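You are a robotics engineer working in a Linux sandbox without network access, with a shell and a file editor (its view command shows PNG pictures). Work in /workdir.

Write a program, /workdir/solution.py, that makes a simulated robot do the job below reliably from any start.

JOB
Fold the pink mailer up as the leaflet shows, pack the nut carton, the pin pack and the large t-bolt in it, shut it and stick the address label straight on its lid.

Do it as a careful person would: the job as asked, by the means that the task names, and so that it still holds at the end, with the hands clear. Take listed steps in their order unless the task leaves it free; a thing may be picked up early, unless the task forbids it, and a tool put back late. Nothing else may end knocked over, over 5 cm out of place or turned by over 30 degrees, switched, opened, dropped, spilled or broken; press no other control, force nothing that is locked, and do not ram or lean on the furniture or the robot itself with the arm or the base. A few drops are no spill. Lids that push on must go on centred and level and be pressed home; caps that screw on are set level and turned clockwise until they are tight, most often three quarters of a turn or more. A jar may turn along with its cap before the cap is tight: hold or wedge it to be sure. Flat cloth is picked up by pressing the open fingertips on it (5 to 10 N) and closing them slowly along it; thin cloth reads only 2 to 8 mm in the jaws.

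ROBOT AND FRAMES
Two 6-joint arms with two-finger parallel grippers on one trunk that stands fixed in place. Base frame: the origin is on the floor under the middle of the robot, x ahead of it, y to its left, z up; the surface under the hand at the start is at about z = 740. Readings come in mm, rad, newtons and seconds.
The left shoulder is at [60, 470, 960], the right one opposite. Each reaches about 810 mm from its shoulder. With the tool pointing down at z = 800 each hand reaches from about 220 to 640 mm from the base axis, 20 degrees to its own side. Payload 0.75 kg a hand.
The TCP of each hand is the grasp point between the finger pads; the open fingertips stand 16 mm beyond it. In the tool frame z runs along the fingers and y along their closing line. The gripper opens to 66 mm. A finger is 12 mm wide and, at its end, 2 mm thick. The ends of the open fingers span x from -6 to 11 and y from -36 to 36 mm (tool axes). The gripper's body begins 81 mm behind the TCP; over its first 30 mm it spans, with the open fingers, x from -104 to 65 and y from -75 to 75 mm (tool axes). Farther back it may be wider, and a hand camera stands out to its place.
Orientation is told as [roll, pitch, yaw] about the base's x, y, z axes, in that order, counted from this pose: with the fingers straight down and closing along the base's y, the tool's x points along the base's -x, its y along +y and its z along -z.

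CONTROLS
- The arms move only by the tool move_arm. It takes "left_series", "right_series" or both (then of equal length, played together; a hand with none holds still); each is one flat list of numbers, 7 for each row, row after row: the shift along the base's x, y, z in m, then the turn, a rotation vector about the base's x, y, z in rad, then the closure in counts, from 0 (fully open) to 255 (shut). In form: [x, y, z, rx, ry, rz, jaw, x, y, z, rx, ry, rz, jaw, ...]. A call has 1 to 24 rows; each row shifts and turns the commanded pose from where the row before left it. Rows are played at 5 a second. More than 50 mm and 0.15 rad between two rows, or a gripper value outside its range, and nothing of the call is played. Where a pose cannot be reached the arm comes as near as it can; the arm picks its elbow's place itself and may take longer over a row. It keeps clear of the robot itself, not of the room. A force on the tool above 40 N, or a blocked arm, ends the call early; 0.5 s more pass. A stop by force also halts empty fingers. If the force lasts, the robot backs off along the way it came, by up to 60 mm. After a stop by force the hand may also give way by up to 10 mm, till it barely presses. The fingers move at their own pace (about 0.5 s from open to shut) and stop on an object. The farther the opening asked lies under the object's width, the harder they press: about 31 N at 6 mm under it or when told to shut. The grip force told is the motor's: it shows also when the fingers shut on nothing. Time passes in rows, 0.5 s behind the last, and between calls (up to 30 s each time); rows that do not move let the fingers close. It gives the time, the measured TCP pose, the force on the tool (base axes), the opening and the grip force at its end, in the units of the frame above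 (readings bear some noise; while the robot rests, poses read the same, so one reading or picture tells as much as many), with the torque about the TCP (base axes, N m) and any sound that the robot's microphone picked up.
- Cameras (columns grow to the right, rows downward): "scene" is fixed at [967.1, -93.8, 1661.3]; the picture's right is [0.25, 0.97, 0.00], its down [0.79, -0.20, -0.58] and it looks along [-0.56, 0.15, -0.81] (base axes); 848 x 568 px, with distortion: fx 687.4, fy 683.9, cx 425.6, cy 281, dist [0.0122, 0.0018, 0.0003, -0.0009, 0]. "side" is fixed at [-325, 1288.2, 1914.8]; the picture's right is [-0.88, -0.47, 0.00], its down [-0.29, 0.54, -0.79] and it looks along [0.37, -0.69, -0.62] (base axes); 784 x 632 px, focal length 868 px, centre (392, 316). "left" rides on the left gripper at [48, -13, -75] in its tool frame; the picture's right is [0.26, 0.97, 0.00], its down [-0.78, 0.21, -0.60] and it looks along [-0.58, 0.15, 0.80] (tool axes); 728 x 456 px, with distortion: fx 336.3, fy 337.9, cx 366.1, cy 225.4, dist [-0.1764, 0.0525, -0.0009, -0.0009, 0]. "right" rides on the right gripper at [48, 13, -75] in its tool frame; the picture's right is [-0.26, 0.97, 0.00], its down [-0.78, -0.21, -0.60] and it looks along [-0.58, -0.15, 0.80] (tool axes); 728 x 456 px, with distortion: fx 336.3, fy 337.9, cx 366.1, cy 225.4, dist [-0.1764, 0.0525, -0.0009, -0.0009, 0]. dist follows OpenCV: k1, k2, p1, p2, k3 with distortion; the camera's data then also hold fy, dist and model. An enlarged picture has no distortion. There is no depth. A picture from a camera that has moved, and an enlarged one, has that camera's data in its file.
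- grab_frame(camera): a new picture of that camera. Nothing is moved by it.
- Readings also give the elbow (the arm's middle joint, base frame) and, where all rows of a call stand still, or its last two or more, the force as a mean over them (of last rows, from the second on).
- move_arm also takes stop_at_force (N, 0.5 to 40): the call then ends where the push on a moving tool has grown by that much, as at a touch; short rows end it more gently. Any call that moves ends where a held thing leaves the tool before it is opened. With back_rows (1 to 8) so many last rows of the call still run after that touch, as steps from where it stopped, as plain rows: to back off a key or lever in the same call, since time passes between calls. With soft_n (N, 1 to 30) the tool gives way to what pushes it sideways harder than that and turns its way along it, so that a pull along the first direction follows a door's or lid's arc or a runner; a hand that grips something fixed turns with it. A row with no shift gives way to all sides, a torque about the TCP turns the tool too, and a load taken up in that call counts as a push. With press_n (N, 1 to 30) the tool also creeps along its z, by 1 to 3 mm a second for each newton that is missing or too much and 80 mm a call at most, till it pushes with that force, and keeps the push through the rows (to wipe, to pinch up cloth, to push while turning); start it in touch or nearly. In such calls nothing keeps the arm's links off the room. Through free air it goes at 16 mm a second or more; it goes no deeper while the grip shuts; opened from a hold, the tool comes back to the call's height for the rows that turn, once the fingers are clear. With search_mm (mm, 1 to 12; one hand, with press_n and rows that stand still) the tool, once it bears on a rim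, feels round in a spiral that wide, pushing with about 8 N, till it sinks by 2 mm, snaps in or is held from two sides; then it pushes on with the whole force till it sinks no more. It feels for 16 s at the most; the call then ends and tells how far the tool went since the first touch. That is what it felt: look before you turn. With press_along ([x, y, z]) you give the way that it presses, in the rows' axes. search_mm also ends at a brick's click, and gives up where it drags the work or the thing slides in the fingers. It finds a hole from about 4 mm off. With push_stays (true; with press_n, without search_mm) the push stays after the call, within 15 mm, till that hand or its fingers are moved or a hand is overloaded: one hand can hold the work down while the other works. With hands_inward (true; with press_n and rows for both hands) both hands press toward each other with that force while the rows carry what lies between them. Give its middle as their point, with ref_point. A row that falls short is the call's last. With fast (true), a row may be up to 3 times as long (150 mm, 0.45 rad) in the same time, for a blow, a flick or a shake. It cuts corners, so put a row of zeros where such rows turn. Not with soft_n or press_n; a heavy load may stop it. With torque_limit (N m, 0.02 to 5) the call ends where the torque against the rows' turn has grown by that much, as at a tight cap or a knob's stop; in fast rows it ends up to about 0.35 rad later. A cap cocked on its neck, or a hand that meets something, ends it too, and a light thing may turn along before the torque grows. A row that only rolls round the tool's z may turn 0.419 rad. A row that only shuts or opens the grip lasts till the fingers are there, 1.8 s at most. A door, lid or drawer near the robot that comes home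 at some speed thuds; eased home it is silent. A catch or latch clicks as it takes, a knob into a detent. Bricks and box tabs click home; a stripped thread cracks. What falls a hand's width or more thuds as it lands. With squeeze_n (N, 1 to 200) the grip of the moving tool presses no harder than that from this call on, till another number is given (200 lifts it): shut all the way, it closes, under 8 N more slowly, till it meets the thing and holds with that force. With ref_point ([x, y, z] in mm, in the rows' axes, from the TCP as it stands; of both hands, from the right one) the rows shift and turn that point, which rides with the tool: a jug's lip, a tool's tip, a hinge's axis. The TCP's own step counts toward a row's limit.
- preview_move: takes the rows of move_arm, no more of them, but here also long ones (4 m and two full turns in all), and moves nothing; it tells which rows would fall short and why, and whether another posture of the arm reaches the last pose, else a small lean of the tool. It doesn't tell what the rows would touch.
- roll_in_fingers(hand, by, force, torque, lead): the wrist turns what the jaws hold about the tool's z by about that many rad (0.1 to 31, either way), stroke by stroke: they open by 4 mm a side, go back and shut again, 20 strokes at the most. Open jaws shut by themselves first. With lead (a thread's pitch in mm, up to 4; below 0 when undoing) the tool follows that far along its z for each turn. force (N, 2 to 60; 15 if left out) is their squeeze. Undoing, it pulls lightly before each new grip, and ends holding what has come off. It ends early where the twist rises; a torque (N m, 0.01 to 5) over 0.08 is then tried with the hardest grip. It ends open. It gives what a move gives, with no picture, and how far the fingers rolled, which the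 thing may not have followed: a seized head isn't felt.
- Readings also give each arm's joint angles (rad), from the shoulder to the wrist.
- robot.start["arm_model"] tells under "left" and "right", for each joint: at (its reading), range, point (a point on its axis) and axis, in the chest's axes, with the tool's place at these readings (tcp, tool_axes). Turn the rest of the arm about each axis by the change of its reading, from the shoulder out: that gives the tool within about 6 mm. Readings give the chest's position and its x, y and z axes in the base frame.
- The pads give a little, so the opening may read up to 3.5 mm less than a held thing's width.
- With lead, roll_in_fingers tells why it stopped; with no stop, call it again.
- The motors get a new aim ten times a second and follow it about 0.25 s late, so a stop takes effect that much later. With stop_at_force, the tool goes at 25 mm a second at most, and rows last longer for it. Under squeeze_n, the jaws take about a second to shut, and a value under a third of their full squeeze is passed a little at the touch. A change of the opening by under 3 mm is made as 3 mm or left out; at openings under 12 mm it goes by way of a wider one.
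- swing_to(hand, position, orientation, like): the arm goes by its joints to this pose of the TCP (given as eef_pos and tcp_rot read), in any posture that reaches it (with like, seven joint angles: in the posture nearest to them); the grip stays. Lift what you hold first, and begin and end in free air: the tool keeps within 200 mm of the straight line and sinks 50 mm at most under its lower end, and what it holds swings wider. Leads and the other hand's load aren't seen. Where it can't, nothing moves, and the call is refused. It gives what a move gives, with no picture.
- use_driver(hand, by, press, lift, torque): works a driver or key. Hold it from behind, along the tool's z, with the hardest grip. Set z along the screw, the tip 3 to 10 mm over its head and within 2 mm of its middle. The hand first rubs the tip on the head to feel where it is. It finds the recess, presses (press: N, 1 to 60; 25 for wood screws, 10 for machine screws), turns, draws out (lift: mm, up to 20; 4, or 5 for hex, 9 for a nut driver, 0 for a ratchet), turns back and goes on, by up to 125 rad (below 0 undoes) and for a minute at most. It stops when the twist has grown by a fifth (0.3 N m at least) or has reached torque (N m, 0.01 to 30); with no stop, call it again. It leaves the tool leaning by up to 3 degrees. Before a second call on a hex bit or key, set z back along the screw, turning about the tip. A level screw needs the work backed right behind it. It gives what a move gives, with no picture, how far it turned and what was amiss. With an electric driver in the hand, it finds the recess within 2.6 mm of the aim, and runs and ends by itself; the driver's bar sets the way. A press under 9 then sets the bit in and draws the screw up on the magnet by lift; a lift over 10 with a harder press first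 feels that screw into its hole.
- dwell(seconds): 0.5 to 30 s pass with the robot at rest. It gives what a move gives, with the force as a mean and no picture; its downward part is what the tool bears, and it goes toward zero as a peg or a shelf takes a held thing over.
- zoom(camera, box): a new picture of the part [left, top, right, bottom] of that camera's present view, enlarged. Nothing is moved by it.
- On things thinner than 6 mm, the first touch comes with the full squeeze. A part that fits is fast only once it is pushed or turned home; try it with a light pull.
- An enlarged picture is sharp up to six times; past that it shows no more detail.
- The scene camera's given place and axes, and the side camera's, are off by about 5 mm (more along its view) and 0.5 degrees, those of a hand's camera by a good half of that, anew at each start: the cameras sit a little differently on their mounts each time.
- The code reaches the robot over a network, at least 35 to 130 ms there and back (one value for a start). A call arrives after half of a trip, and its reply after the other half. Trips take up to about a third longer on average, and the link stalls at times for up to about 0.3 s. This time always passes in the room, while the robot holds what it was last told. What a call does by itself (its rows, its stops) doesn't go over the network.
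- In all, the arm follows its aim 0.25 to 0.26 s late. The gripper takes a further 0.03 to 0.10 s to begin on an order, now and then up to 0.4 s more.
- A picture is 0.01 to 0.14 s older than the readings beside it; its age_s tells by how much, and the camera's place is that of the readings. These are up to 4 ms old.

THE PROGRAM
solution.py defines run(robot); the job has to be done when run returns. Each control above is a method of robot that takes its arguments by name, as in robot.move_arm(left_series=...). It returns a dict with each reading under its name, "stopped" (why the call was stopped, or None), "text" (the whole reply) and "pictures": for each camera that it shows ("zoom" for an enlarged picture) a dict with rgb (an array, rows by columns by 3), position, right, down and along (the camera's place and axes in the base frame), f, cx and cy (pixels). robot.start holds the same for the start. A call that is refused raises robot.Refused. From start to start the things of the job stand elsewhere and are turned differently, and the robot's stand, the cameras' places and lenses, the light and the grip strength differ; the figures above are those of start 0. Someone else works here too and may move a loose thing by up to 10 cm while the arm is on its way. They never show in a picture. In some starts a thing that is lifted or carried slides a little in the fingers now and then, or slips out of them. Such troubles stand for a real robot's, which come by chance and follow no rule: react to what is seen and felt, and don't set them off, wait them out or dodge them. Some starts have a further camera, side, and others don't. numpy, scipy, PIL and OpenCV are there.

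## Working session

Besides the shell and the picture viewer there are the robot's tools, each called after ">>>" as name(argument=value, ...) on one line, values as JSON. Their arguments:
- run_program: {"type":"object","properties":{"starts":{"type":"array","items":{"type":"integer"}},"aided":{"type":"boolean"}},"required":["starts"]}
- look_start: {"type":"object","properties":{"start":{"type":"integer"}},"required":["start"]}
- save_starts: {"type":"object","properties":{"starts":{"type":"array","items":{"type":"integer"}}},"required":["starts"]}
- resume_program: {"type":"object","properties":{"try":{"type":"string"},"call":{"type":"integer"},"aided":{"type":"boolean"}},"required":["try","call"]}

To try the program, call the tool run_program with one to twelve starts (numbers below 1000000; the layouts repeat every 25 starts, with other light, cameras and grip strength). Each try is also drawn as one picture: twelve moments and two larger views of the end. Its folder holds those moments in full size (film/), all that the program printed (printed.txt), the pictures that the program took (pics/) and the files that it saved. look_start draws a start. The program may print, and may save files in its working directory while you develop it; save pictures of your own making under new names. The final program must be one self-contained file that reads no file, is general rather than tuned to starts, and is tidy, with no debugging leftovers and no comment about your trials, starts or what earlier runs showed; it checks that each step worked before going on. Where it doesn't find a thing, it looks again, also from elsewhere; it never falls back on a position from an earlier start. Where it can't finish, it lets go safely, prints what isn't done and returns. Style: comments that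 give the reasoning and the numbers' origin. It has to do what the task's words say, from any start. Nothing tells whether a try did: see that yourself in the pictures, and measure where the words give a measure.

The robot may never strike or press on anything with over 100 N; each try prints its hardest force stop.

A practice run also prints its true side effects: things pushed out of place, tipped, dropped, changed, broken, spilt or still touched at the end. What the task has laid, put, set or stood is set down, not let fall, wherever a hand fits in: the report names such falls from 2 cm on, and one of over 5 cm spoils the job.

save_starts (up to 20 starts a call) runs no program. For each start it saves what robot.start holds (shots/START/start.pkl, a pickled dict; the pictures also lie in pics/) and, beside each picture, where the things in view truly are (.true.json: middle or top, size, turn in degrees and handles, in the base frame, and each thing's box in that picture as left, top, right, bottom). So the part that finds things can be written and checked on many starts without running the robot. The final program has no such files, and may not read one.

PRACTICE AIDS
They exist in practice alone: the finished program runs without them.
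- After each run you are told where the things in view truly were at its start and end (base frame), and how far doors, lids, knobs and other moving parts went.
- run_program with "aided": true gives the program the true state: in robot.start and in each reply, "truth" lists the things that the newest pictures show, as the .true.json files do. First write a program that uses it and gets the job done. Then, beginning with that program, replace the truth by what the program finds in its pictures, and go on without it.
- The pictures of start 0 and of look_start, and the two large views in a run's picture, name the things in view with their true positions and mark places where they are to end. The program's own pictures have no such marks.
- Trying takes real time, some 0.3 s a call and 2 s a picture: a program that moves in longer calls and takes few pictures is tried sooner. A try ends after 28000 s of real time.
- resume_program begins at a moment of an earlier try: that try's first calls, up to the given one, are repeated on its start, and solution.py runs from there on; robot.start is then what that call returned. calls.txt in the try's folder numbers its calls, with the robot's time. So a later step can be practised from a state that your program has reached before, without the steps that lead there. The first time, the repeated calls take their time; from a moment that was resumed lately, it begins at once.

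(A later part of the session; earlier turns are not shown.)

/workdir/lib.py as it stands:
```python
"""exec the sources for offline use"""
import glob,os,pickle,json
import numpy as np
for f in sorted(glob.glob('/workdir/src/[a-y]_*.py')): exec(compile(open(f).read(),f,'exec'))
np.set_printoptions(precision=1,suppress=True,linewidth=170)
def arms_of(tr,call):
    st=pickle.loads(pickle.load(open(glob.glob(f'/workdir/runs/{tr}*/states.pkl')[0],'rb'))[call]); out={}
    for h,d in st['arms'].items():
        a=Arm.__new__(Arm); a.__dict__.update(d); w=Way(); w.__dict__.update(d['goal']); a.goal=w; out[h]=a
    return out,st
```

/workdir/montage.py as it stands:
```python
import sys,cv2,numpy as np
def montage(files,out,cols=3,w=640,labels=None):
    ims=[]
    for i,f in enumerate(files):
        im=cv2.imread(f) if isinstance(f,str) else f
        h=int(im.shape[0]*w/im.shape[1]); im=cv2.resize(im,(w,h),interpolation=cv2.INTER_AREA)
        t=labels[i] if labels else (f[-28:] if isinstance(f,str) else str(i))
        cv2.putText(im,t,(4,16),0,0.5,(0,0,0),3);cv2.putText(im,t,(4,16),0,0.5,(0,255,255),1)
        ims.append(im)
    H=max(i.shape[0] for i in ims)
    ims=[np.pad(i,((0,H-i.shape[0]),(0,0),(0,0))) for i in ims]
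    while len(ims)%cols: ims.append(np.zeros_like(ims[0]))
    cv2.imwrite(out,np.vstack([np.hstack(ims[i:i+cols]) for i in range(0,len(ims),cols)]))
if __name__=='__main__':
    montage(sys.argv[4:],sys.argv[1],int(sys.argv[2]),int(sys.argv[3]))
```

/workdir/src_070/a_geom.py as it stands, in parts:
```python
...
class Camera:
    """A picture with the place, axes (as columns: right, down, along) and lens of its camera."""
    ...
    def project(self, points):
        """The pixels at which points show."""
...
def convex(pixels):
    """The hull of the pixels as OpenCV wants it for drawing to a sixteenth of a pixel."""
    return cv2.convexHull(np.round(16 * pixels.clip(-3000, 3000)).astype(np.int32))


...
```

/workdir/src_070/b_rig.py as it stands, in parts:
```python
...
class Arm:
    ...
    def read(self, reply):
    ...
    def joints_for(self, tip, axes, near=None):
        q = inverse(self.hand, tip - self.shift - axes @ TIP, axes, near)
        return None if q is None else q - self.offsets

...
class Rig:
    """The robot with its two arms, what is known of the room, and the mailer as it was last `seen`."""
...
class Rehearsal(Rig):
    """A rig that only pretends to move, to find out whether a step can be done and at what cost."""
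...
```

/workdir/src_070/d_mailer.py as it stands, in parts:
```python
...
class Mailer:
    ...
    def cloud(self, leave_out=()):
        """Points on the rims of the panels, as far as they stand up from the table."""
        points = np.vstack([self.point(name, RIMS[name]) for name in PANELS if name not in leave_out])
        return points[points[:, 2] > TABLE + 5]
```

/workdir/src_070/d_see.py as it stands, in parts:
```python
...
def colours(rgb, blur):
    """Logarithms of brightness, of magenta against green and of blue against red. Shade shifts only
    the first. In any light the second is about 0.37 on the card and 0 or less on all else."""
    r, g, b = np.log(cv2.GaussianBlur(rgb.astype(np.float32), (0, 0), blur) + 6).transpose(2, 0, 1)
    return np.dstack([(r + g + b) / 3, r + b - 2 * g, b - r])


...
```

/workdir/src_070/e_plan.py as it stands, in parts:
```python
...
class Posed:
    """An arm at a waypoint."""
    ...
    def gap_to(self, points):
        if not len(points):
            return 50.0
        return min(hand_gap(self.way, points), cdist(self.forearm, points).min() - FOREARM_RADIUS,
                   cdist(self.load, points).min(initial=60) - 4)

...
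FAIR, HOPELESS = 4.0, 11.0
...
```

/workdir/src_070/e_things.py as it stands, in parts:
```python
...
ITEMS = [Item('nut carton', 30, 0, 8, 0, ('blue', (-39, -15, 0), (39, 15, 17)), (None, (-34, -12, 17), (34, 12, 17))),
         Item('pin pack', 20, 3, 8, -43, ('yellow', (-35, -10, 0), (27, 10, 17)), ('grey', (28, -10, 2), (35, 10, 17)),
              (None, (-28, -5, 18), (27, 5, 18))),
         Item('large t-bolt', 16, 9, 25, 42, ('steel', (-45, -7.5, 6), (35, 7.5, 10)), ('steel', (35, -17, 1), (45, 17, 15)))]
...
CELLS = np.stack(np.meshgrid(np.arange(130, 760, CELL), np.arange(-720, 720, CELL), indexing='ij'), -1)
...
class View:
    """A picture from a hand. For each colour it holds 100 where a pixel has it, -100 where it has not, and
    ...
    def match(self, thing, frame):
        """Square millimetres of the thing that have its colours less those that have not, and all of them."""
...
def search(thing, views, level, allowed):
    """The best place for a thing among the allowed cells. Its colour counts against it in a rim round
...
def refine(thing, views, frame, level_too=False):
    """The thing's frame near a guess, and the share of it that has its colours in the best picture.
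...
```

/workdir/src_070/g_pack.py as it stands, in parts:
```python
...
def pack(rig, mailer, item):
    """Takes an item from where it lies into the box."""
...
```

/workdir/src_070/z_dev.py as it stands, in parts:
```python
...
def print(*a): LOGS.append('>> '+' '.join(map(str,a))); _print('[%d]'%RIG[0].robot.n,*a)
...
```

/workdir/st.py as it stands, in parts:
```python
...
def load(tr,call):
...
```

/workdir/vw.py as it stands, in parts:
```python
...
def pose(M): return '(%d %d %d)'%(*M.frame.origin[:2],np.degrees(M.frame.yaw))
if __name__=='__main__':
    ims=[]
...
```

```bash
cd /workdir; sed -n 1,149p src/e_plan.py
```

```text
# ---------------------------------------------------------------------------------------------
# Keeping clear. The hand is a set of solids measured on pictures of it, in the tool's x, its y and
# the distance behind the fingertips. Everything else is a cloud of points.
# ---------------------------------------------------------------------------------------------
HAND_BLOCKS = np.array([[(-25, -75, 87), (22, 75, 115)],  # rail
                        [(20, -25, 87), (64, 25, 110)],  # camera
                        [(-116, -23, 104), (-25, 23, 155)],  # bracket opposite the camera
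                        [(-38, -36, 115), (36, 36, 245)]], float)  # wrist
FOREARM_RADIUS = 38.0
# The plate that the arms stand on overhangs the table up to x = 170; their feet taper upward from it.
PLATE = np.array([(x, y, z) for x, z in ((170, 775), (170, 803), (170, 833), (140, 833), (105, 833), (70, 833))
                  for y in range(-590, 591, 20)]
                 + [(60 + r * np.cos(a), y + r * np.sin(a), z) for r, z in ((85, 865), (70, 900), (55, 935))
                    for a in np.linspace(-1.6, 1.6, 11) for y in (-470, 470)], float)


# The robot refuses poses in which it believes a hand to touch its body. That belief, as preview_move tells it,
# is met by these balls (x, y, depth from the fingertips, radius) on the hand as the motors read it: within
# 4 mm at the plate, and within 15 mm at the feet of the arms.
HAND_BALLS = np.array([(x, s * y, -depth, r) for s in (-1, 1) for x, y, depth, r in (
    (-3, 31, 11, 18), (-4, 38, 41, 26), (-4, 38, 70, 39), (-4, 54, 99, 31), (-75, 0, 141, 51), (38, 11, 105, 29))], float)


def believed_gap(hand, q):
    """How far the robot believes a hand to be from its plate and from the feet of its arms."""
    tcp, axes = forward(hand, q)
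    x, y, z = (tcp + (HAND_BALLS[:, :3] + TIP) @ axes.T).T
    plate = np.hypot((x - 170).clip(0), (z - 823).clip(0))
    foot = np.hypot(x - 60, np.abs(y) - 470) - np.interp(z, (865, 935), (102, 72))
    return (np.minimum(plate, foot) - HAND_BALLS[:, 3]).min()


def finger_size(depth):
    """Half the width and the thickness of a finger, so far behind its tip."""
    return np.minimum(5.5 + 0.36 * depth, 28), np.minimum(1.5 + 0.45 * depth, 26)


def block_rims(low, high, step):
    """Points round the sides of a block."""
    (x0, y0, z0), (x1, y1, z1) = low, high
    ring = along_lines([(x0, y0), (x0, y1), (x1, y1), (x1, y0)], step)
    return np.vstack([np.column_stack([ring, np.full(len(ring), z)]) for z in np.linspace(z0, z1, int((z1 - z0) / 35) + 2)])


BODY_POINTS = np.vstack([block_rims(*block, 26) for block in HAND_BLOCKS])


def opening_at(jaw):
    return 66 * (1 - jaw / 255)


@functools.cache
def hand_points(opening):
    """Points on the hand in its own axes, from the fingertips."""
    fingers = [(i * finger_size(d)[0], j * (opening / 2 + finger_size(d)[1]), d)
               for d in (0, 14, 28, 42, 56, 70) for i in (-1, 0, 1) for j in (-1, 1)]
    return np.vstack([fingers, BODY_POINTS]) * (1, 1, -1)


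def finger_solids(way):
    """The corners of a solid round each finger."""
    half = opening_at(way.jaw) / 2
    return [way.tip + np.array([(i * (finger_size(d)[0] + 2), s * (half + y), -d) for d in (-2, 30, 60, 80) for i in (-1, 1)
                                for y in (-2, finger_size(d)[1] + 2)]) @ way.axes.T for s in (-1, 1)]


def hand_gap(way, points):
    """The least distance from the hand to the points; below 0 where one lies inside it."""
    p = (points - way.tip) @ way.axes * (1, 1, -1)
    p = p[(np.abs(p - (-26, 0, 122)) < (140, 125, 175)).all(1)]
    if not len(p):
        return 50.0
    out = np.maximum(HAND_BLOCKS[:, None, 0] - p, p - HAND_BLOCKS[:, None, 1])
    gap = (np.linalg.norm(out.clip(0), axis=2) + out.max(2).clip(max=0)).min()
    wide, thick = finger_size(p[:, 2])
    fingers = np.max([0.94 * (np.abs(p[:, 0]) - wide), -p[:, 2], p[:, 2] - 88,
                      0.91 * (np.abs(p[:, 1]) - opening_at(way.jaw) / 2 - thick)], 0)
    return min(gap, fingers.min(), 50.0)


class Posed:
    """An arm at a waypoint."""

    def __init__(self, arm, way, q):
        self.way, self.q = way, q
        elbow, wrist = chain(arm.hand, q + arm.offsets)[:2]
        self.forearm = wrist + arm.shift + np.outer(np.arange(9) / 8, elbow - wrist)
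        self.points = way.tip + hand_points(round(opening_at(way.jaw))) @ way.axes.T
        self.load = way.tip + arm.load @ way.axes.T

    def gap_to(self, points):
        if not len(points):
            return 50.0
        return min(hand_gap(self.way, points), cdist(self.forearm, points).min() - FOREARM_RADIUS,
                   cdist(self.load, points).min(initial=60) - 4)

    def gap_to_arm(self, other):
        if cdist(self.points[::7], other.points[::7]).min() > 110:
            return 50.0
        return min(self.gap_to(other.points), other.gap_to(self.points),
                   cdist(self.forearm, other.forearm).min() - 2 * FOREARM_RADIUS)


def posed_now(arm):
    return Posed(arm, Way(*arm.pose(), arm.goal.jaw), arm.q)


def lack(have, want):
    """0 where there is as much as wanted, 1 where there is none; it goes on rising from there."""
    return (max(want - have, 0) / want) ** 2


def follow(arm, ways):
    """The arm at each of the waypoints, and a cost for the worst posture; None where it cannot follow."""
    path, cost = [], 0.0
    for way in ways:
        q = arm.joints_for(way.tip, way.axes, path[-1] if path else None)
        if q is None or (spare := np.minimum(q - JOINT_MIN, JOINT_MAX - q) - 0.08).min() < 0:
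            return None
        # A straight wrist or elbow makes the joints race, and near a limit the aim would pass it.
        cost = max(cost, 6 * lack(q[4], 0.55) + 6 * lack(q[2] - 0.25, 0.55) + 6 * lack(JOINT_MAX[4] - q[4], 0.3)
                   + 0.05 * q[3] ** 2 + 0.01 * q[5] ** 2
                   + 9 * lack(believed_gap(arm.hand, q) - 5, 15) + 5 * lack(spare[[0, 1, 3, 5]].min(), 0.3)
                   + sum(4 * lack(np.abs(q - refused).max(), 0.4) for refused in arm.refused))
        path.append(q)
    return [Posed(arm, way, q) for way, q in zip(ways, path)], cost


# A stroke that costs 2 just grazes the card or passes a thing at 7 mm. Up to FAIR it is taken as it is.
FAIR, HOPELESS = 4.0, 11.0


class Choice:
    """An option for a stroke with its cost and the poses that it takes."""

    def __init__(self, cost, option, poses):
        self.cost, self.option, self.poses = cost, option, poses


class Stroke:
    """The options (cost, option) of a hand for a stroke, given as ways(option) -> waypoints. Cost is added
    for a poor posture and for coming near the table, the things on it and the given points of card.
    Card that the stroke takes along is in the way only of the waypoints before the one numbered `moves`."""

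    def __init__(self, rig, hand, options, ways, card=(), moves=None):
        self.rig, self.hand, self.ways, self.card, self.moves = rig, hand, ways, card, moves
        self.options, self.known = sorted(options, key=lambda o: o[0]), {}
```

```bash
cd /workdir; cat > /tmp/t79.py <<'EOF'
from st import *
rig,M=load('070_start79',548)
print(rig.room.frames.keys(), [ (t.name,f.origin.round(),round(np.degrees(f.yaw))) for t,f in rig.room.frames.items()])
r=Rehearsal(rig,M.frame,HOPELESS)
_mv=Rig.move
card=M.cloud()
def mv(s,paths,*a,**k):
    f=sys._getframe(1)
    if f.f_code.co_name=='travel':
        for h,ways in paths.items():
            print('travel from',sys._getframe(2).f_code.co_name,sys._getframe(2).f_lineno,h,len(ways))
            arm=s[h]; q=arm.q
            for w in ways:
                q=arm.joints_for(w.tip,w.axes,q); p=Posed(arm,w,q)
                print('   ',w.tip.round(),q.round(2),'card %.0f room %.0f'%(p.gap_to(card),p.gap_to(s.room.points)))
    return _mv(s,paths,*a,**k)
Rig.move=mv
pack(r,M,ITEMS[2])
EOF
PYTHONPATH=$PYTHONPATH:/workdir python /tmp/t79.py; cd runs/070_start79/pics; ls | grep png | tail -18 | tr '\n' ' '
```

```text
dict_keys([<lib.Thing object at 0x7f0656287230>, <lib.Item object at 0x7f065632ead0>, <lib.Thing object at 0x7f065632ec10>]) [('board', array([360., 417., 740.]), 0), ('large t-bolt', array([362., 486., 752.]), -1), ('label', array([ 305., -348.,  740.]), 352)]
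travel from carry 68 left 11
    [370. 258. 934.] [ 0.5 -0.   2.   0.4  0.9 -1. ] card 50 room 50
    [379. 280. 919.] [ 0.4  0.   2.   0.3  0.9 -0.9] card 50 room 50
    [385. 303. 904.] [ 0.3  0.   2.   0.3  0.9 -0.8] card 50 room 50
    [390. 327. 889.] [ 0.3  0.1  2.   0.2  0.9 -0.7] card 50 room 50
    [393. 350. 875.] [ 0.2  0.1  2.   0.2  0.9 -0.6] card 50 room 50
    [393. 374. 861.] [ 0.2  0.1  2.   0.2  0.9 -0.5] card 50 room 50
    [392. 397. 848.] [ 0.2  0.2  2.1  0.1  0.9 -0.4] card 50 room 50
    [390. 420. 836.] [ 0.1  0.2  2.1  0.1  0.9 -0.3] card 50 room 50
    [385. 442. 824.] [ 0.1  0.2  2.1  0.1  0.9 -0.2] card 50 room 50
    [379. 464. 812.] [ 0.   0.3  2.1  0.   0.9 -0.2] card 50 room 50
    [371. 486. 801.] [-0.   0.3  2.1 -0.   0.9 -0.1] card 50 room 50
travel from carry 78 left 26
    [367. 485. 838.] [-0.   0.2  2.1 -0.   1.  -0.1] card 50 room 50
    [362. 484. 854.] [-0.   0.1  2.1 -0.   1.1 -0.1] card 50 room 50
    [356. 483. 871.] [-0.   0.1  2.1 -0.   1.1 -0.1] card 50 room 50
    [370. 470. 873.] [ 0.   0.1  2.  -0.   1.1 -0.2] card 50 room 50
    [383. 456. 874.] [ 0.1  0.2  2.  -0.   1.2 -0.3] card 50 room 50
    [395. 441. 876.] [ 0.1  0.2  1.9 -0.   1.2 -0.4] card 50 room 50
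    [407. 424. 877.] [ 0.2  0.2  1.9 -0.   1.2 -0.5] card 50 room 50
    [417. 406. 878.] [ 0.2  0.2  1.8 -0.1  1.2 -0.6] card 50 room 50
    [426. 387. 879.] [ 0.3  0.3  1.8 -0.1  1.2 -0.7] card 50 room 50
    [434. 367. 880.] [ 0.3  0.3  1.7 -0.1  1.2 -0.8] card 50 room 50
    [441. 346. 881.] [ 0.4  0.3  1.7 -0.1  1.2 -0.9] card 50 room 50
    [446. 324. 881.] [ 0.4  0.4  1.6 -0.1  1.3 -1. ] card 50 room 50
    [450. 301. 882.] [ 0.5  0.4  1.6 -0.1  1.3 -1.1] card 50 room 50
    [452. 277. 882.] [ 0.5  0.4  1.5 -0.1  1.3 -1.2] card 50 room 50
    [453. 253. 882.] [ 0.6  0.5  1.5 -0.1  1.3 -1.3] card 50 room 50
    [452. 229. 882.] [ 0.6  0.5  1.4 -0.1  1.3 -1.4] card 50 room 50
    [449. 204. 881.] [ 0.7  0.5  1.4 -0.1  1.3 -1.5] card 32 room 50
    [444. 179. 881.] [ 0.7  0.6  1.3 -0.1  1.3 -1.6] card 20 room 50
    [438. 154. 880.] [ 0.8  0.6  1.3 -0.2  1.4 -1.7] card 5 room 50
    [430. 129. 880.] [ 0.8  0.6  1.2 -0.2  1.4 -1.8] card 2 room 50
    [420. 105. 879.] [ 0.9  0.6  1.2 -0.2  1.4 -1.9] card 1 room 50
    [408.  81. 878.] [ 0.9  0.7  1.1 -0.2  1.4 -2. ] card 2 room 50
    [394.  57. 877.] [ 1.   0.7  1.1 -0.2  1.4 -2.1] card 6 room 50
    [396.  52. 860.] [ 1.   0.7  1.1 -0.2  1.4 -2.1] card 5 room 50
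    [397.  47. 844.] [ 1.   0.8  1.1 -0.2  1.4 -2.1] card 4 room 50
    [398.  42. 827.] [ 1.   0.8  1.1 -0.2  1.3 -2.1] card 2 room 50
580_zoom.png 582_left.png 601_zoom.png 603_zoom.png 604_zoom.png 606_zoom.png 608_left.png 625_zoom.png 627_zoom.png 628_zoom.png 631_zoom.png 632_zoom.png 633_zoom.png 634_zoom.png 635_zoom.png 636_zoom.png 638_zoom.png 639_zoom.png 
```

```bash
cd /workdir; grep -n -v "PLACE\|no room\| seen " runs/070_start80/log.txt | sed -n '1,14p;/pack the nut carton 1/,/635 located/p' | cut -c1-120; cat src/e_things.py
```

```text
1:calibrated [1. 3. 4. 3. 2. 2. 3. 3. 2. 5. 3. 2. 2. 3.] [ 286.4 -155.7  740. ] 2.1
2:        share board 0.78 
3:        share board 0.84 
4:  39 located board [359.3 237.9 740. ] 90 None
5:        share nut carton 0.71 
6:        share pin pack 0.67 
7:        share large t-bolt 0.48 
8:        share label 0.65 
9:        share label 0.89 
10:  48 located label [ 325.3 -543.1  740. ] 7 None
11:   table [ 130. -720.] [757.5 405. ]
14:     plan mailer l ([5.0, 115.0, 0.15, 0.0, 0.0], 0.1) ([165.0, -55.0, 0.15, 0.0, 4.71], 0.5)
16:     plan mailer l ([5.0, 115.0, 0.15, 0.0, 4.71], 0.0) ([165.0, -55.0, 0.15, 0.0, 4.71], 0.5)
18:     plan mailer l ([5.0, 115.0, 0.15, 0.0, 4.71], 0.0) ([5.0, -115.0, 0.15, 0.9, 3.14], 0.4)
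96: 526 == pack the nut carton 1
97:        share nut carton 0.74 
98: 528 located nut carton [359.7 237.2 752. ] 90 None
99:     plan nut carton l ([0.3, -1.0, 0.0, 0.0, 0.12], 1.9)
100:        share nut carton 0.87 
101: 530 located nut carton [358.5 234.6 752. ] 90 None
102:      shift [-2.7  1.3  0. ]
103:        share nut carton 0.64 
104: 544 located nut carton [407.7 -49.7 741.6] 169 None
106: 547 == pack the pin pack 1
107:        share pin pack 0.78 
108: 549 located pin pack [429.8 241.6 752. ] 90 None
109:     plan pin pack l ([0.45, -1.0, 0.0, 0.0, 0.24], 3.0)
110:        share pin pack 0.75 
111: 551 located pin pack [428.  240.5 752. ] 90 None
112:      shift [-1.2  1.8  0. ]
113:        share pin pack 0.18 
114:        share pin pack 0.13 
115:      NOT in box pin pack
116:>> pack the pin pack: the pin pack is not in the box
118: 575 == pack the pin pack 2
119:        share pin pack 0.14 
120:        share pin pack 0.12 
121:      NOT in box pin pack
122:        share pin pack 0.01 
123:        share pin pack 0.00 
124:        share pin pack 0.33 
125:        share pin pack 0.24 
126:        share pin pack 0.25 
127:        share pin pack -0.14 
128:        share pin pack 0.00 
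129:        share pin pack 0.22 
130:        share pin pack 0.25 
131:        share pin pack 0.15 
132:        share pin pack 0.15 
133:        share pin pack 0.25 
134: 607 located pin pack [405.5 -92.3 741.6] -9 None
136: 610 == pack the large t-bolt 1
137:        share large t-bolt 0.36 
138:        share large t-bolt -0.38 
139:        share large t-bolt 0.00 
140:      NOT in box large t-bolt
141:        share large t-bolt 0.40 
142:        share large t-bolt 0.37 
143:        share large t-bolt 0.00 
144:        share large t-bolt 0.40 
145:        share large t-bolt 0.37 
146:        share large t-bolt 0.16 
147:        share large t-bolt 0.40 
148:        share large t-bolt 0.98 
149: 635 located large t-bolt [ 422.6 -543.4  740. ] 268 None


# ---------------------------------------------------------------------------------------------
# Seeing the other things. Each is a few blocks with a colour, measured on pictures of it. It is
# searched for in a view from above, and then moved till it covers its colours in the pictures.
# ---------------------------------------------------------------------------------------------
def block_corners(low, high):
    return np.array([(x, y, z) for x in (low[0], high[0]) for y in (low[1], high[1]) for z in (low[2], high[2])], float)


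class Thing:
    """parts: (colour or None for any, low corner, high corner), from the middle of the thing's foot.
    A later part hides an earlier one."""

    def __init__(self, name, *parts):
        self.name = name
        self.parts = [(colour, block_corners(low, high)) for colour, low, high in parts]
        self.rims = np.vstack([block_rims(low, high, 15) for colour, low, high in parts if colour])
        self.middle = (self.rims.min(0) + self.rims.max(0)) / 2


class Item(Thing):
    """It is gripped `balance` from its middle, where it is `waist` wide, with `squeeze` N, and goes
    into the box `place` to the left of the middle."""

    def __init__(self, name, waist, balance, squeeze, place, *parts):
        super().__init__(name, *parts)
        self.waist, self.balance, self.squeeze, self.place = waist, balance, squeeze, place


# The places lie side by side with room for a finger between them. Light packs get a light grip.
ITEMS = [Item('nut carton', 30, 0, 8, 0, ('blue', (-39, -15, 0), (39, 15, 17)), (None, (-34, -12, 17), (34, 12, 17))),
         Item('pin pack', 20, 3, 8, -43, ('yellow', (-35, -10, 0), (27, 10, 17)), ('grey', (28, -10, 2), (35, 10, 17)),
              (None, (-28, -5, 18), (27, 5, 18))),
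         Item('large t-bolt', 16, 9, 25, 42, ('steel', (-45, -7.5, 6), (35, 7.5, 10)), ('steel', (35, -17, 1), (45, 17, 15)))]
BOARD = Thing('board', ('brown', (-60, -95, 0), (60, 95, 12)), (None, (-42, -82, 12), (42, 82, 12)))
# The origin of the feeder lies under the middle of the label's free end.
FEEDER = Thing('label', ('grey', (23, -59, 0), (143, 59, 65)), ('dark', (34, -58, 75), (138, 58, 75)),
               ('white', (0, -30, 75), (80, 30, 75)), (None, (5, -26, 75), (76, 26, 75)))

# The table from above is a grid of cells with this side; CELLS holds the x and y of each.
CELL = 2.5
CELLS = np.stack(np.meshgrid(np.arange(130, 760, CELL), np.arange(-720, 720, CELL), indexing='ij'), -1)


def on_cells(z):
    return np.dstack([CELLS, np.full(CELLS.shape[:2], z)])


class View:
    """A picture from a hand. For each colour it holds 100 where a pixel has it, -100 where it has not, and
    0 where the fingers are or, if the corners of the box's mouth are given, outside that."""

    def __init__(self, camera, mouth=None):
        self.camera = camera = camera.plain()
        self.scale = camera.focal[0] / (camera.place[2] - TABLE)
        light, magenta, blue = colours(camera.rgb, 1.0).transpose(2, 0, 1)
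        free = camera.unhidden()
        if mouth is not None:
            free &= cv2.fillConvexPoly(0 * free, convex(camera.project(mouth)), 1, shift=4)

        def above(values, limit, span):
            return np.clip((values - limit) / span, -1, 1)

        def square(mm):
            return np.ones((int(mm * self.scale) | 1,) * 2, np.uint8)

        # Wood has blue at about -0.48 and grey things within 0.16 of 0. The board is 0.11 more magenta
        # than the table, and it and the feeder are 0.5 to 1.1 darker than the brightest thing nearby.
        plain = np.minimum(above(-magenta, -0.22, 0.08), above(magenta, -0.27, 0.08))
        grey = np.minimum(plain, above(-np.abs(blue - 0.04), -0.28, 0.1))
        wood = np.minimum(plain, above(-blue, 0.24, 0.1))
        shade = cv2.dilate(light, square(90)) - light
        table = np.median(np.append(magenta[(wood > 0.5) & (shade < 0.3) & (free > 0)], -0.08))
        brown = above((magenta - table) / 0.11 + shade / 0.8, 1.1, 0.4)
        # The white panel on the carton, inside its blue rim, must not pass for steel.
        carton = above(blue, 0.28, 0.12)
        steel = np.minimum(grey, above(light, 3.9, 0.3))
        if mouth is not None:
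            # In the box steel mirrors the pink walls, but it is paler than they are.
            card = np.median(np.append(magenta[(magenta > 0.2) & (free > 0)], 0.37))
            steel = np.minimum(above(card - cv2.blur(magenta, square(4).shape), 0.09, 0.05), above(magenta, -0.2, 0.08))
        steel = np.minimum(steel, -cv2.morphologyEx(carton, cv2.MORPH_CLOSE, square(30)))
        self.colours = {name: (100 * free * values).astype(np.int8) for name, values in dict(
            blue=carton, yellow=above(-magenta, 0.27, 0.08), grey=grey,
            steel=steel, brown=np.minimum(wood, brown), wood=wood,
            white=np.minimum(grey, above(-shade, -0.42, 0.2)), dark=np.minimum(grey, above(shade, 0.42, 0.2))).items()}

    def from_above(self, colour, z):
        """The map of a colour over the cells, for things at the height z."""
        return np.nan_to_num(sample(self.colours[colour] / np.float32(100), self.camera.project(on_cells(z))))

    def match(self, thing, frame):
        """Square millimetres of the thing that have its colours less those that have not, and all of them."""
        parts = [self.camera.project(frame(corners)) for _, corners in thing.parts]
        low = np.floor(np.vstack(parts).min(0)).clip(-400, 1200).astype(int)
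        high = np.ceil(np.vstack(parts).max(0)).clip(-400, 1200).astype(int) + 1
        mask = np.zeros((high - low)[::-1], np.uint8)
        for i, pixels in enumerate(parts):
            cv2.fillConvexPoly(mask, convex(pixels - low), i + 1, shift=4)
        (x0, y0), (x1, y1) = (np.clip(corner, 0, self.camera.rgb.shape[1::-1]) for corner in (low, high))
        shown, total = mask[y0 - low[1]:y1 - low[1], x0 - low[0]:x1 - low[0]], vec(0, 0)
        for i, (colour, _) in enumerate(thing.parts):
            if colour:
                total[1] += (mask == i + 1).sum()
                if x1 > x0 and y1 > y0:
                    total[0] += self.colours[colour][y0:y1, x0:x1][shown == i + 1].sum() / 100
        return total / self.scale ** 2


def mosaic(views, colour, z):
    """That map from several pictures together."""
    layers = [view.from_above(colour, z) for view in views]
    return np.sum(layers, 0) / np.abs(layers).sum(0).clip(1)


def search(thing, views, level, allowed):
    """The best place for a thing among the allowed cells. Its colour counts against it in a rim round
    it, so that large things of the same colour do not pass for it."""
    reach = int(np.linalg.norm(thing.rims[:, :2], axis=1).max() / CELL) + 7
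    masks = np.zeros((2 * reach + 1,) * 2, np.uint8)
    for i, (_, corners) in enumerate(thing.parts):
        cv2.fillConvexPoly(masks, convex(corners[:, 1::-1] / CELL + reach), i + 1, shift=4)
    rim = cv2.dilate(masks, np.ones((13, 13))).astype(bool) & ~cv2.dilate(masks, np.ones((5, 5))).astype(bool)
    patterns = {}
    for i, (colour, _) in enumerate(thing.parts):
        if colour:
            patterns[colour] = patterns.get(colour, 0) + np.float32(masks == i + 1)
    patterns[thing.parts[0][0]] -= np.float32(0.7 * rim * sum(p.sum() for p in patterns.values()) / rim.sum())
    maps = {colour: mosaic(views, colour, level + 1.7 * thing.middle[2]) for colour in patterns}
    best = -np.inf, None
    for yaw in range(0, 360, 10):
        spin = cv2.getRotationMatrix2D((reach, reach), yaw, 1)
        score = sum(cv2.filter2D(maps[colour], -1, cv2.warpAffine(pattern, spin, masks.shape), borderType=cv2.BORDER_CONSTANT)
                    for colour, pattern in patterns.items())
        cell = np.unravel_index(np.where(allowed, score, -np.inf).argmax(), score.shape)
        if score[cell] > best[0]:
            best = score[cell], Frame(*CELLS[cell], rad(yaw), level)
    return best[1]


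def refine(thing, views, frame, level_too=False):
    """The thing's frame near a guess, and the share of it that has its colours in the best picture.
    Only a picture from close by tells its level, too."""
    def varied(x):
        return Frame(*(frame.origin[:2] + x[:2]), frame.yaw + x[2] / 50, frame.origin[2] + x[3:].sum())

    views = [view for view in views if view.camera.shows(frame(thing.rims)).any()]
    if not views:
        return frame, 0.0
    for step in (4, 1.5):
        frame = varied(climb(lambda x: sum(view.match(thing, varied(x))[0] for view in views), 3 + level_too, step, 0.2))
    return frame, max(hit / (area + 1) for hit, area in (view.match(thing, frame) for view in views))


def cell_of(points):
    return (points[:, :2] - CELLS[0, 0]) / CELL


def footprint(points):
    """1 for each cell within the hull of the points."""
    cells = np.zeros(CELLS.shape[:2], np.uint8)
    return cv2.fillConvexPoly(cells, convex(cell_of(points)[:, ::-1]), 1, shift=4)


def table_top(views):
    """The cells of the table, as far as the pictures show it. Thin strips of its colour are other things."""
    bare = cv2.morphologyEx(np.uint8(mosaic(views, 'wood', TABLE) > 0.3), cv2.MORPH_OPEN, np.ones((13, 13)))
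    _, parts, sizes, _ = cv2.connectedComponentsWithStats(cv2.dilate(bare, np.ones((5, 5))))
    large = (sizes[:, cv2.CC_STAT_AREA] > 0.1 * bare.sum())[parts] & (bare > 0)
    return footprint(CELLS[large]) if large.any() else bare


def find_clutter(views, known):
    """The cells beyond the work where no picture shows bare table, save for the known things: the leaflet."""
    wood = np.array([view.from_above('wood', TABLE) for view in views])
    bare = cv2.morphologyEx(np.uint8(wood.max(0) > 0.5), cv2.MORPH_OPEN, np.ones((5, 5)))
    taken = (wood.min(0) < -0.5) & (bare == 0) & (CELLS[..., 0] > 480) & (np.abs(CELLS[..., 1]) < 370)
    for points in known:
        taken &= footprint(points) == 0
    return cv2.morphologyEx(np.uint8(taken), cv2.MORPH_OPEN, np.ones((11, 11)))


class Room:
    """All that the hands and the mailer have to keep clear of. frames tells where the things stand."""

    def __init__(self, frames, clutter=np.zeros(CELLS.shape[:2], np.uint8), table=np.uint8(CELLS[..., 0] > 170)):
        self.frames, self.clutter, self.table = frames, clutter, table
        self.edge, end = CELLS[table > 0, 0].min(), CELLS[table > 0, 1].max()
        solids = [frame(thing.rims) for thing, frame in frames.items()]
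        # The clutter is taken for a wall on its near side, leaning back less than the leaflet does.
        walls = [(CELLS[column.argmax(), 0, 0] + 0.2 * z, y, TABLE + z) for column, y in zip(clutter.T[::8], CELLS[0, ::8, 1])
                 if column.any() for z in range(0, 300, 30)]
        # A stair rail stands some 130 mm beyond the left end of the table.
        walls += [(x, end + 110, TABLE + z) for x in range(280, 620, 35) for z in range(40, 330, 35)]
        self.points = np.vstack([PLATE, walls, *solids])
        low = [footprint(points[points[:, 2] < TABLE + 70]) for points in solids]
        self.gaps = [CELL * cv2.distanceTransform(np.uint8(cells == 0), cv2.DIST_L2, 5).clip(max=999)
                     for cells in (sum(low, 0 * clutter), clutter)]

    def having(self, thing, frame):
        return Room({**self.frames, thing: frame}, self.clutter, self.table)

    def without(self, *things):
        return Room({thing: frame for thing, frame in self.frames.items() if thing not in things}, self.clutter, self.table)

    def gap(self, points):
        """How far the points are from the things and the clutter, seen from above."""
        height = points[:, 2:] - TABLE
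        return min(gaps[tuple(np.round(cell_of(p)).astype(int).clip(0, np.subtract(gaps.shape, 1)).T)].min()
                   for gaps, p in zip(self.gaps, (points[height[:, 0] < 85], points - height * (0.2, 0, 0))))
```

```bash
cd /workdir; cat > an_share.py <<'EOF'
import glob,re,sys
for d in sorted(glob.glob('runs/06[023]_*')+glob.glob('runs/07*_*')):
    try: L=open(d+'/log.txt').read().split('\n')
    except: continue
    out={}; cur='init'
    for l in L:
        m=re.search(r'== pack the (\w+)',l)
        if m: cur=m[1]
        m=re.match(r'\s+share (nut|pin|large) \S+ (\S+)',l)
        if m: out.setdefault(m[1],[]).append(m[2].replace('0.','.'))
    if out: print(d[5:].replace('_start',':'),' | '.join(' '.join(v[:5]) for v in out.values()))
EOF
python an_share.py; cd runs/070_start80/pics; ls | grep png | awk -F_ '$1>590 && $1<700' | tr '\n' ' '
```

```text
060:13 .76 .80 .86 .72 | .67 .82 .81 .27 | .68 .60 .65 .41
060:16 .83 .85 .92 .80 | .72 .81 .65 .26 | .89 .79 .78 .76
060:17 .91 | .82 | .75
060:18 .89 .91 .85 .76 | .78 .87 .82 .26 | .68 .61 .57 .60
060:19 .81 .86 .97 .79 | .71 .82 .83 .27 | .78 .69 .77
060:22 .80 .84 .94 .74 | .79 .87 .83 | .72
060:23 .92 .93 .92 .86 | .72 .84 .78 .25 | .81 .80 .72 .70
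062:37 .91 .93 .92 .85 | .86 .91 .87 .34 | .93 .96 .86 .68
062:40 .79 .85 .83 .77 | .76 .84 .85 .33 | .84 .74 .79 .50
062:42 .89 .93 .97 .85 | .75 .83 .83 .31 | .84 .75 .76 .55
062:44 .92 .95 .89 .81 | .83 .90 .88 .31 | .88 .83 .90 .45
062:45 .92 .93 .92 .81 | .83 .89 .86 .22 | .87 .86 .84 .56
062:46 .90 .92 .91 .75 | .76 .85 .86 .33 | .68 .65 .53 .70
062:47 .93 .90 .97 .81 | .80 .88 .84 .29 | .94 .89 .87 .53
062:49 .68 | .65 | .38
063:53 .88 .90 .74 .77 | .69 .82 .58 .25 | .89 .79 .67 .69
063:56 .86 .87 .89 .84 | .38 .00 .00 .53 .15 | .92 .90 .78 .66
063:57 .91 .92 .90 .74 | .75 .84 .83 .24 | .63 .63 .53 .84
063:62 .90 .90 .85 .82 | .73 .86 .82 .18 .37 | .79 .80 .74 .72
063:63 .85 .88 .93 .83 | .72 .85 .55 .26 | .93 .87 .91 .69
063:64 .76 .79 .89 .74 | .77 .86 .77 .34 | .71 .66 .46 .78
063:68 .92 .92 .97 .82 | .81 .87 .91 .24 | .93 .85 .83 .49
063:74 .75 | .67 | .72
070:75 .91 .93 .94 .80 | .83 .87 .86 .29 | .82 .79 .66 .68
070:77 .86 .88 .93 .69 | .75 .82 .84 .22 | .59 .54 .48 .51
070:79 .89 .90 .78 .76 | .83 .83 .82 .28 | .57 .60 .50 .99
070:80 .71 .74 .87 .64 | .67 .78 .75 .18 .13 | .48 .36 -.38 .00 .40
070:81 .84 .85 .86 .79 | .45 .83 .85 .33 | .79 .74 .64 .62
070:83 .94 .92 .96 .82 | .77 .86 .73 .27 | .87 .83 .66 .82
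070:85 .79 .86 .92 .71 | .90 .86 .80 .35 | .70 .62 .66 .52
070:99 .79 .84 .89 .81 | .70 .68 .62 .82 .24 | .76 .65 .67 .60
598_zoom.png 600_zoom.png 601_zoom.png 603_zoom.png 605_left.png 621_zoom.png 624_zoom.png 629_zoom.png 630_zoom.png 632_zoom.png 635_zoom.png 638_left.png 640_left.png 642_left.png 644_zoom.png 646_left.png 648_left.png 651_right.png 653_right.png 655_right.png 658_zoom.png 660_right.png 662_right.png 665_zoom.png 666_zoom.png 668_zoom.png 670_zoom.png 673_zoom.png 676_left.png 678_zoom.png 680_left.png 682_left.png 684_zoom.png 686_left.png 688_left.png 691_zoom.png 694_zoom.png 697_zoom.png 
```

```bash
cd /workdir; rm -f v/a.png; P=runs/070_start80/pics; python montage.py v/a.png 3 520 $P/621_zoom.png $P/624_zoom.png $P/668_zoom.png $P/670_zoom.png $P/678_zoom.png $P/697_zoom.png; cat $P/668_zoom.json | head -c 600; echo; cat vw.py | head -20
```

```text
{"position": [223.7, 285.5, 1174.8], "right": [0.4787, 0.878, 0.0019], "down": [0.7187, -0.393, 0.5737], "along": [0.5044, -0.2733, -0.8191], "f": 759.3, "cx": 405.6, "cy": 566.9, "age_s": 0.063}
"""stored survey views: vw.py TRY CALL [CALL..] draws them with the fit"""
from lib import *
import sys,time
TN={'front':'front wall','back':'back wall','lid':'lid','flap':'tuck flap'}
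for _s in SIDE: TN.update({_s+' front ear':_s+' front ear',_s+' back ear':_s+' back ear',_s+' outer':_s+' outer wall',_s+' top':_s+' wall top',_s+' inner':_s+' inner wall',_s+' wing':_s+' lid wing'})
def fingers(c):
    # zooms keep the axes of the camera; the hand is told by the side on which the tool's x is level
    best=None
    for g in (1,-1):
        m=np.column_stack([unit((.26*g,.97,0)),unit((-.78,.21*g,-.6)),unit((-.58,.15*g,.8))]); R=c.axes@np.linalg.inv(m)
        if best is None or abs(R[2,1])<best[0]: best=abs(R[2,1]),Way(c.place+R@(TIP-vec(48,-13*g,-75)),R,OPEN)
    c.picture['fingers']=finger_solids(best[1])
def view(tr,call):
    D=pickle.load(open(f'/workdir/runs/{tr}/view_{int(call):04d}.pkl','rb')); T=D['truth']
    cams=[Camera(*c) for c in D['cams']]; [fingers(c) for c in cams if 'fingers' not in c.picture and c.place[2]<1400]; M=Mailer(Frame(*D['M'][0]),D['M'][1]); m=T.get('pink mailer',dict(centre=(0,0),yaw=0))
    true=Mailer(Frame(*m['centre'][:2],rad(m['yaw']+90)),{k:(T[TN[k]]['now'] if TN.get(k) in T else 0) for k in PANELS})
    return cams,M,D['loose'],true
def calls(tr): return sorted(int(f[-8:-4]) for f in glob.glob(f'/workdir/runs/{tr}/view_*.pkl'))
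def draw(s,M):
    im=s.camera.rgb[...,::-1].copy()
```

View /workdir/v/a.png

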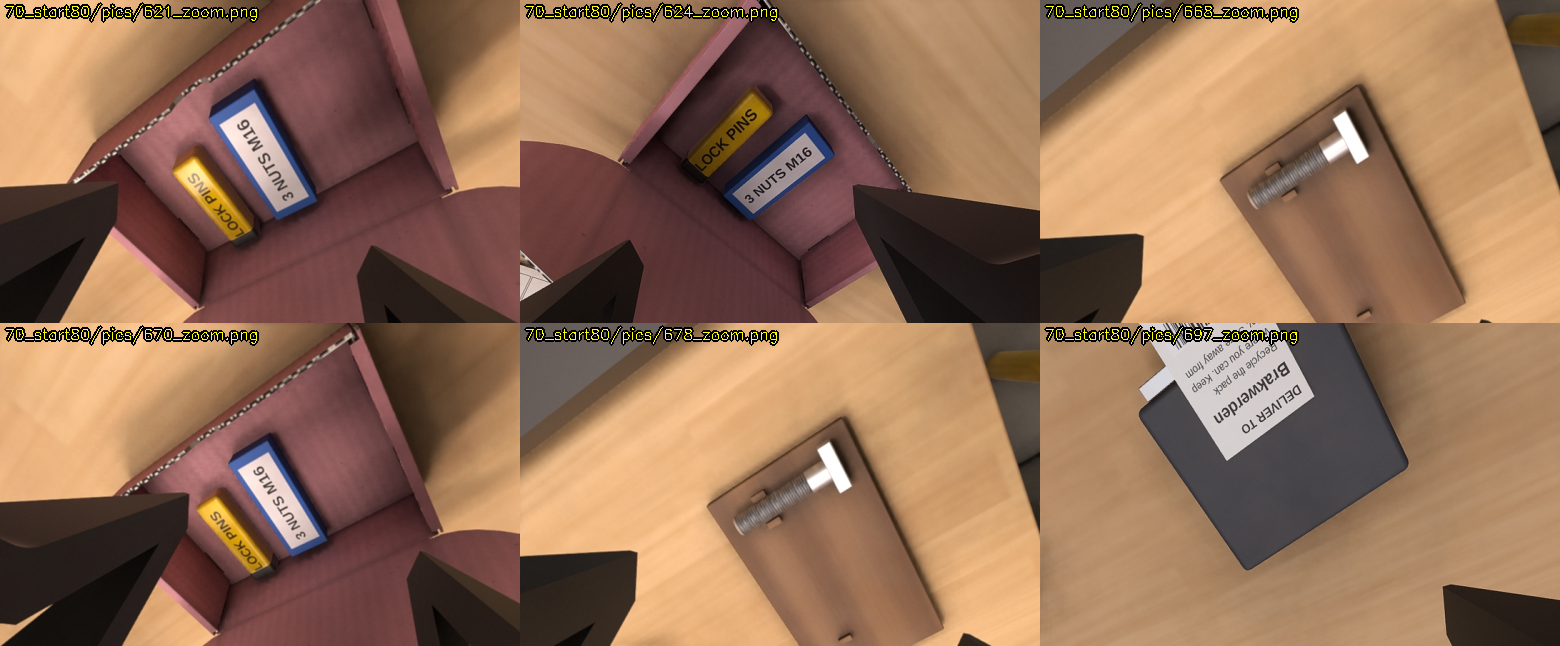

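```bash
cd /workdir; cat > an_col.py <<'EOF'
from lib import *
import json,sys
def cam(p):
    j=json.load(open(p.replace('.png','.json'))); j['rgb']=cv2.imread(p)[...,::-1].copy(); return Camera(j)
if __name__=='__main__':
    P='runs/070_start80/pics/'; ims=[]
    for n,col,th,lvl in (('621','yellow',ITEMS[1],741.6),('624','yellow',ITEMS[1],741.6),('668','steel',ITEMS[2],752)):
        c=cam(P+n+'_zoom.png'); v=View(c)
        F=search(th,[v],lvl,np.ones(CELLS.shape[:2],bool)&(CELLS[...,0]>230)&(CELLS[...,0]<500)&(np.abs(CELLS[...,1])<330)); F2,sh=refine(th,[v],F); print(n,F.origin,np.degrees(F.yaw),F2.origin,np.degrees(F2.yaw),sh)
        im=c.rgb[...,::-1].copy(); m=cv2.cvtColor(np.uint8(v.colours[col].astype(int)+127),cv2.COLOR_GRAY2BGR)
        for _,k in th.parts:
            for x in (im,m): cv2.polylines(x,[convex(c.project(F2(k)))],True,(0,255,0),1,shift=4)
        ims.append(np.vstack([im,m]))
    cv2.imwrite('v/a.png',cv2.resize(np.hstack(ims),None,fx=.7,fy=.7))
EOF
rm -f v/a.png; python an_col.py
```

```text
621 [410.  -95.  741.6] 350.0 [ 413.9 -100.5  741.6] 351.4450063830184 0.19803334021368846
624 [412.5 -70.  741.6] 350.0 [413.5 -65.9 741.6] 350.298831235084 0.2537186287757355
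668 [287.5 227.5 752. ] 90.0 [289.7 228.5 752. ] 92.64676736985349 0.3175741831369089
```

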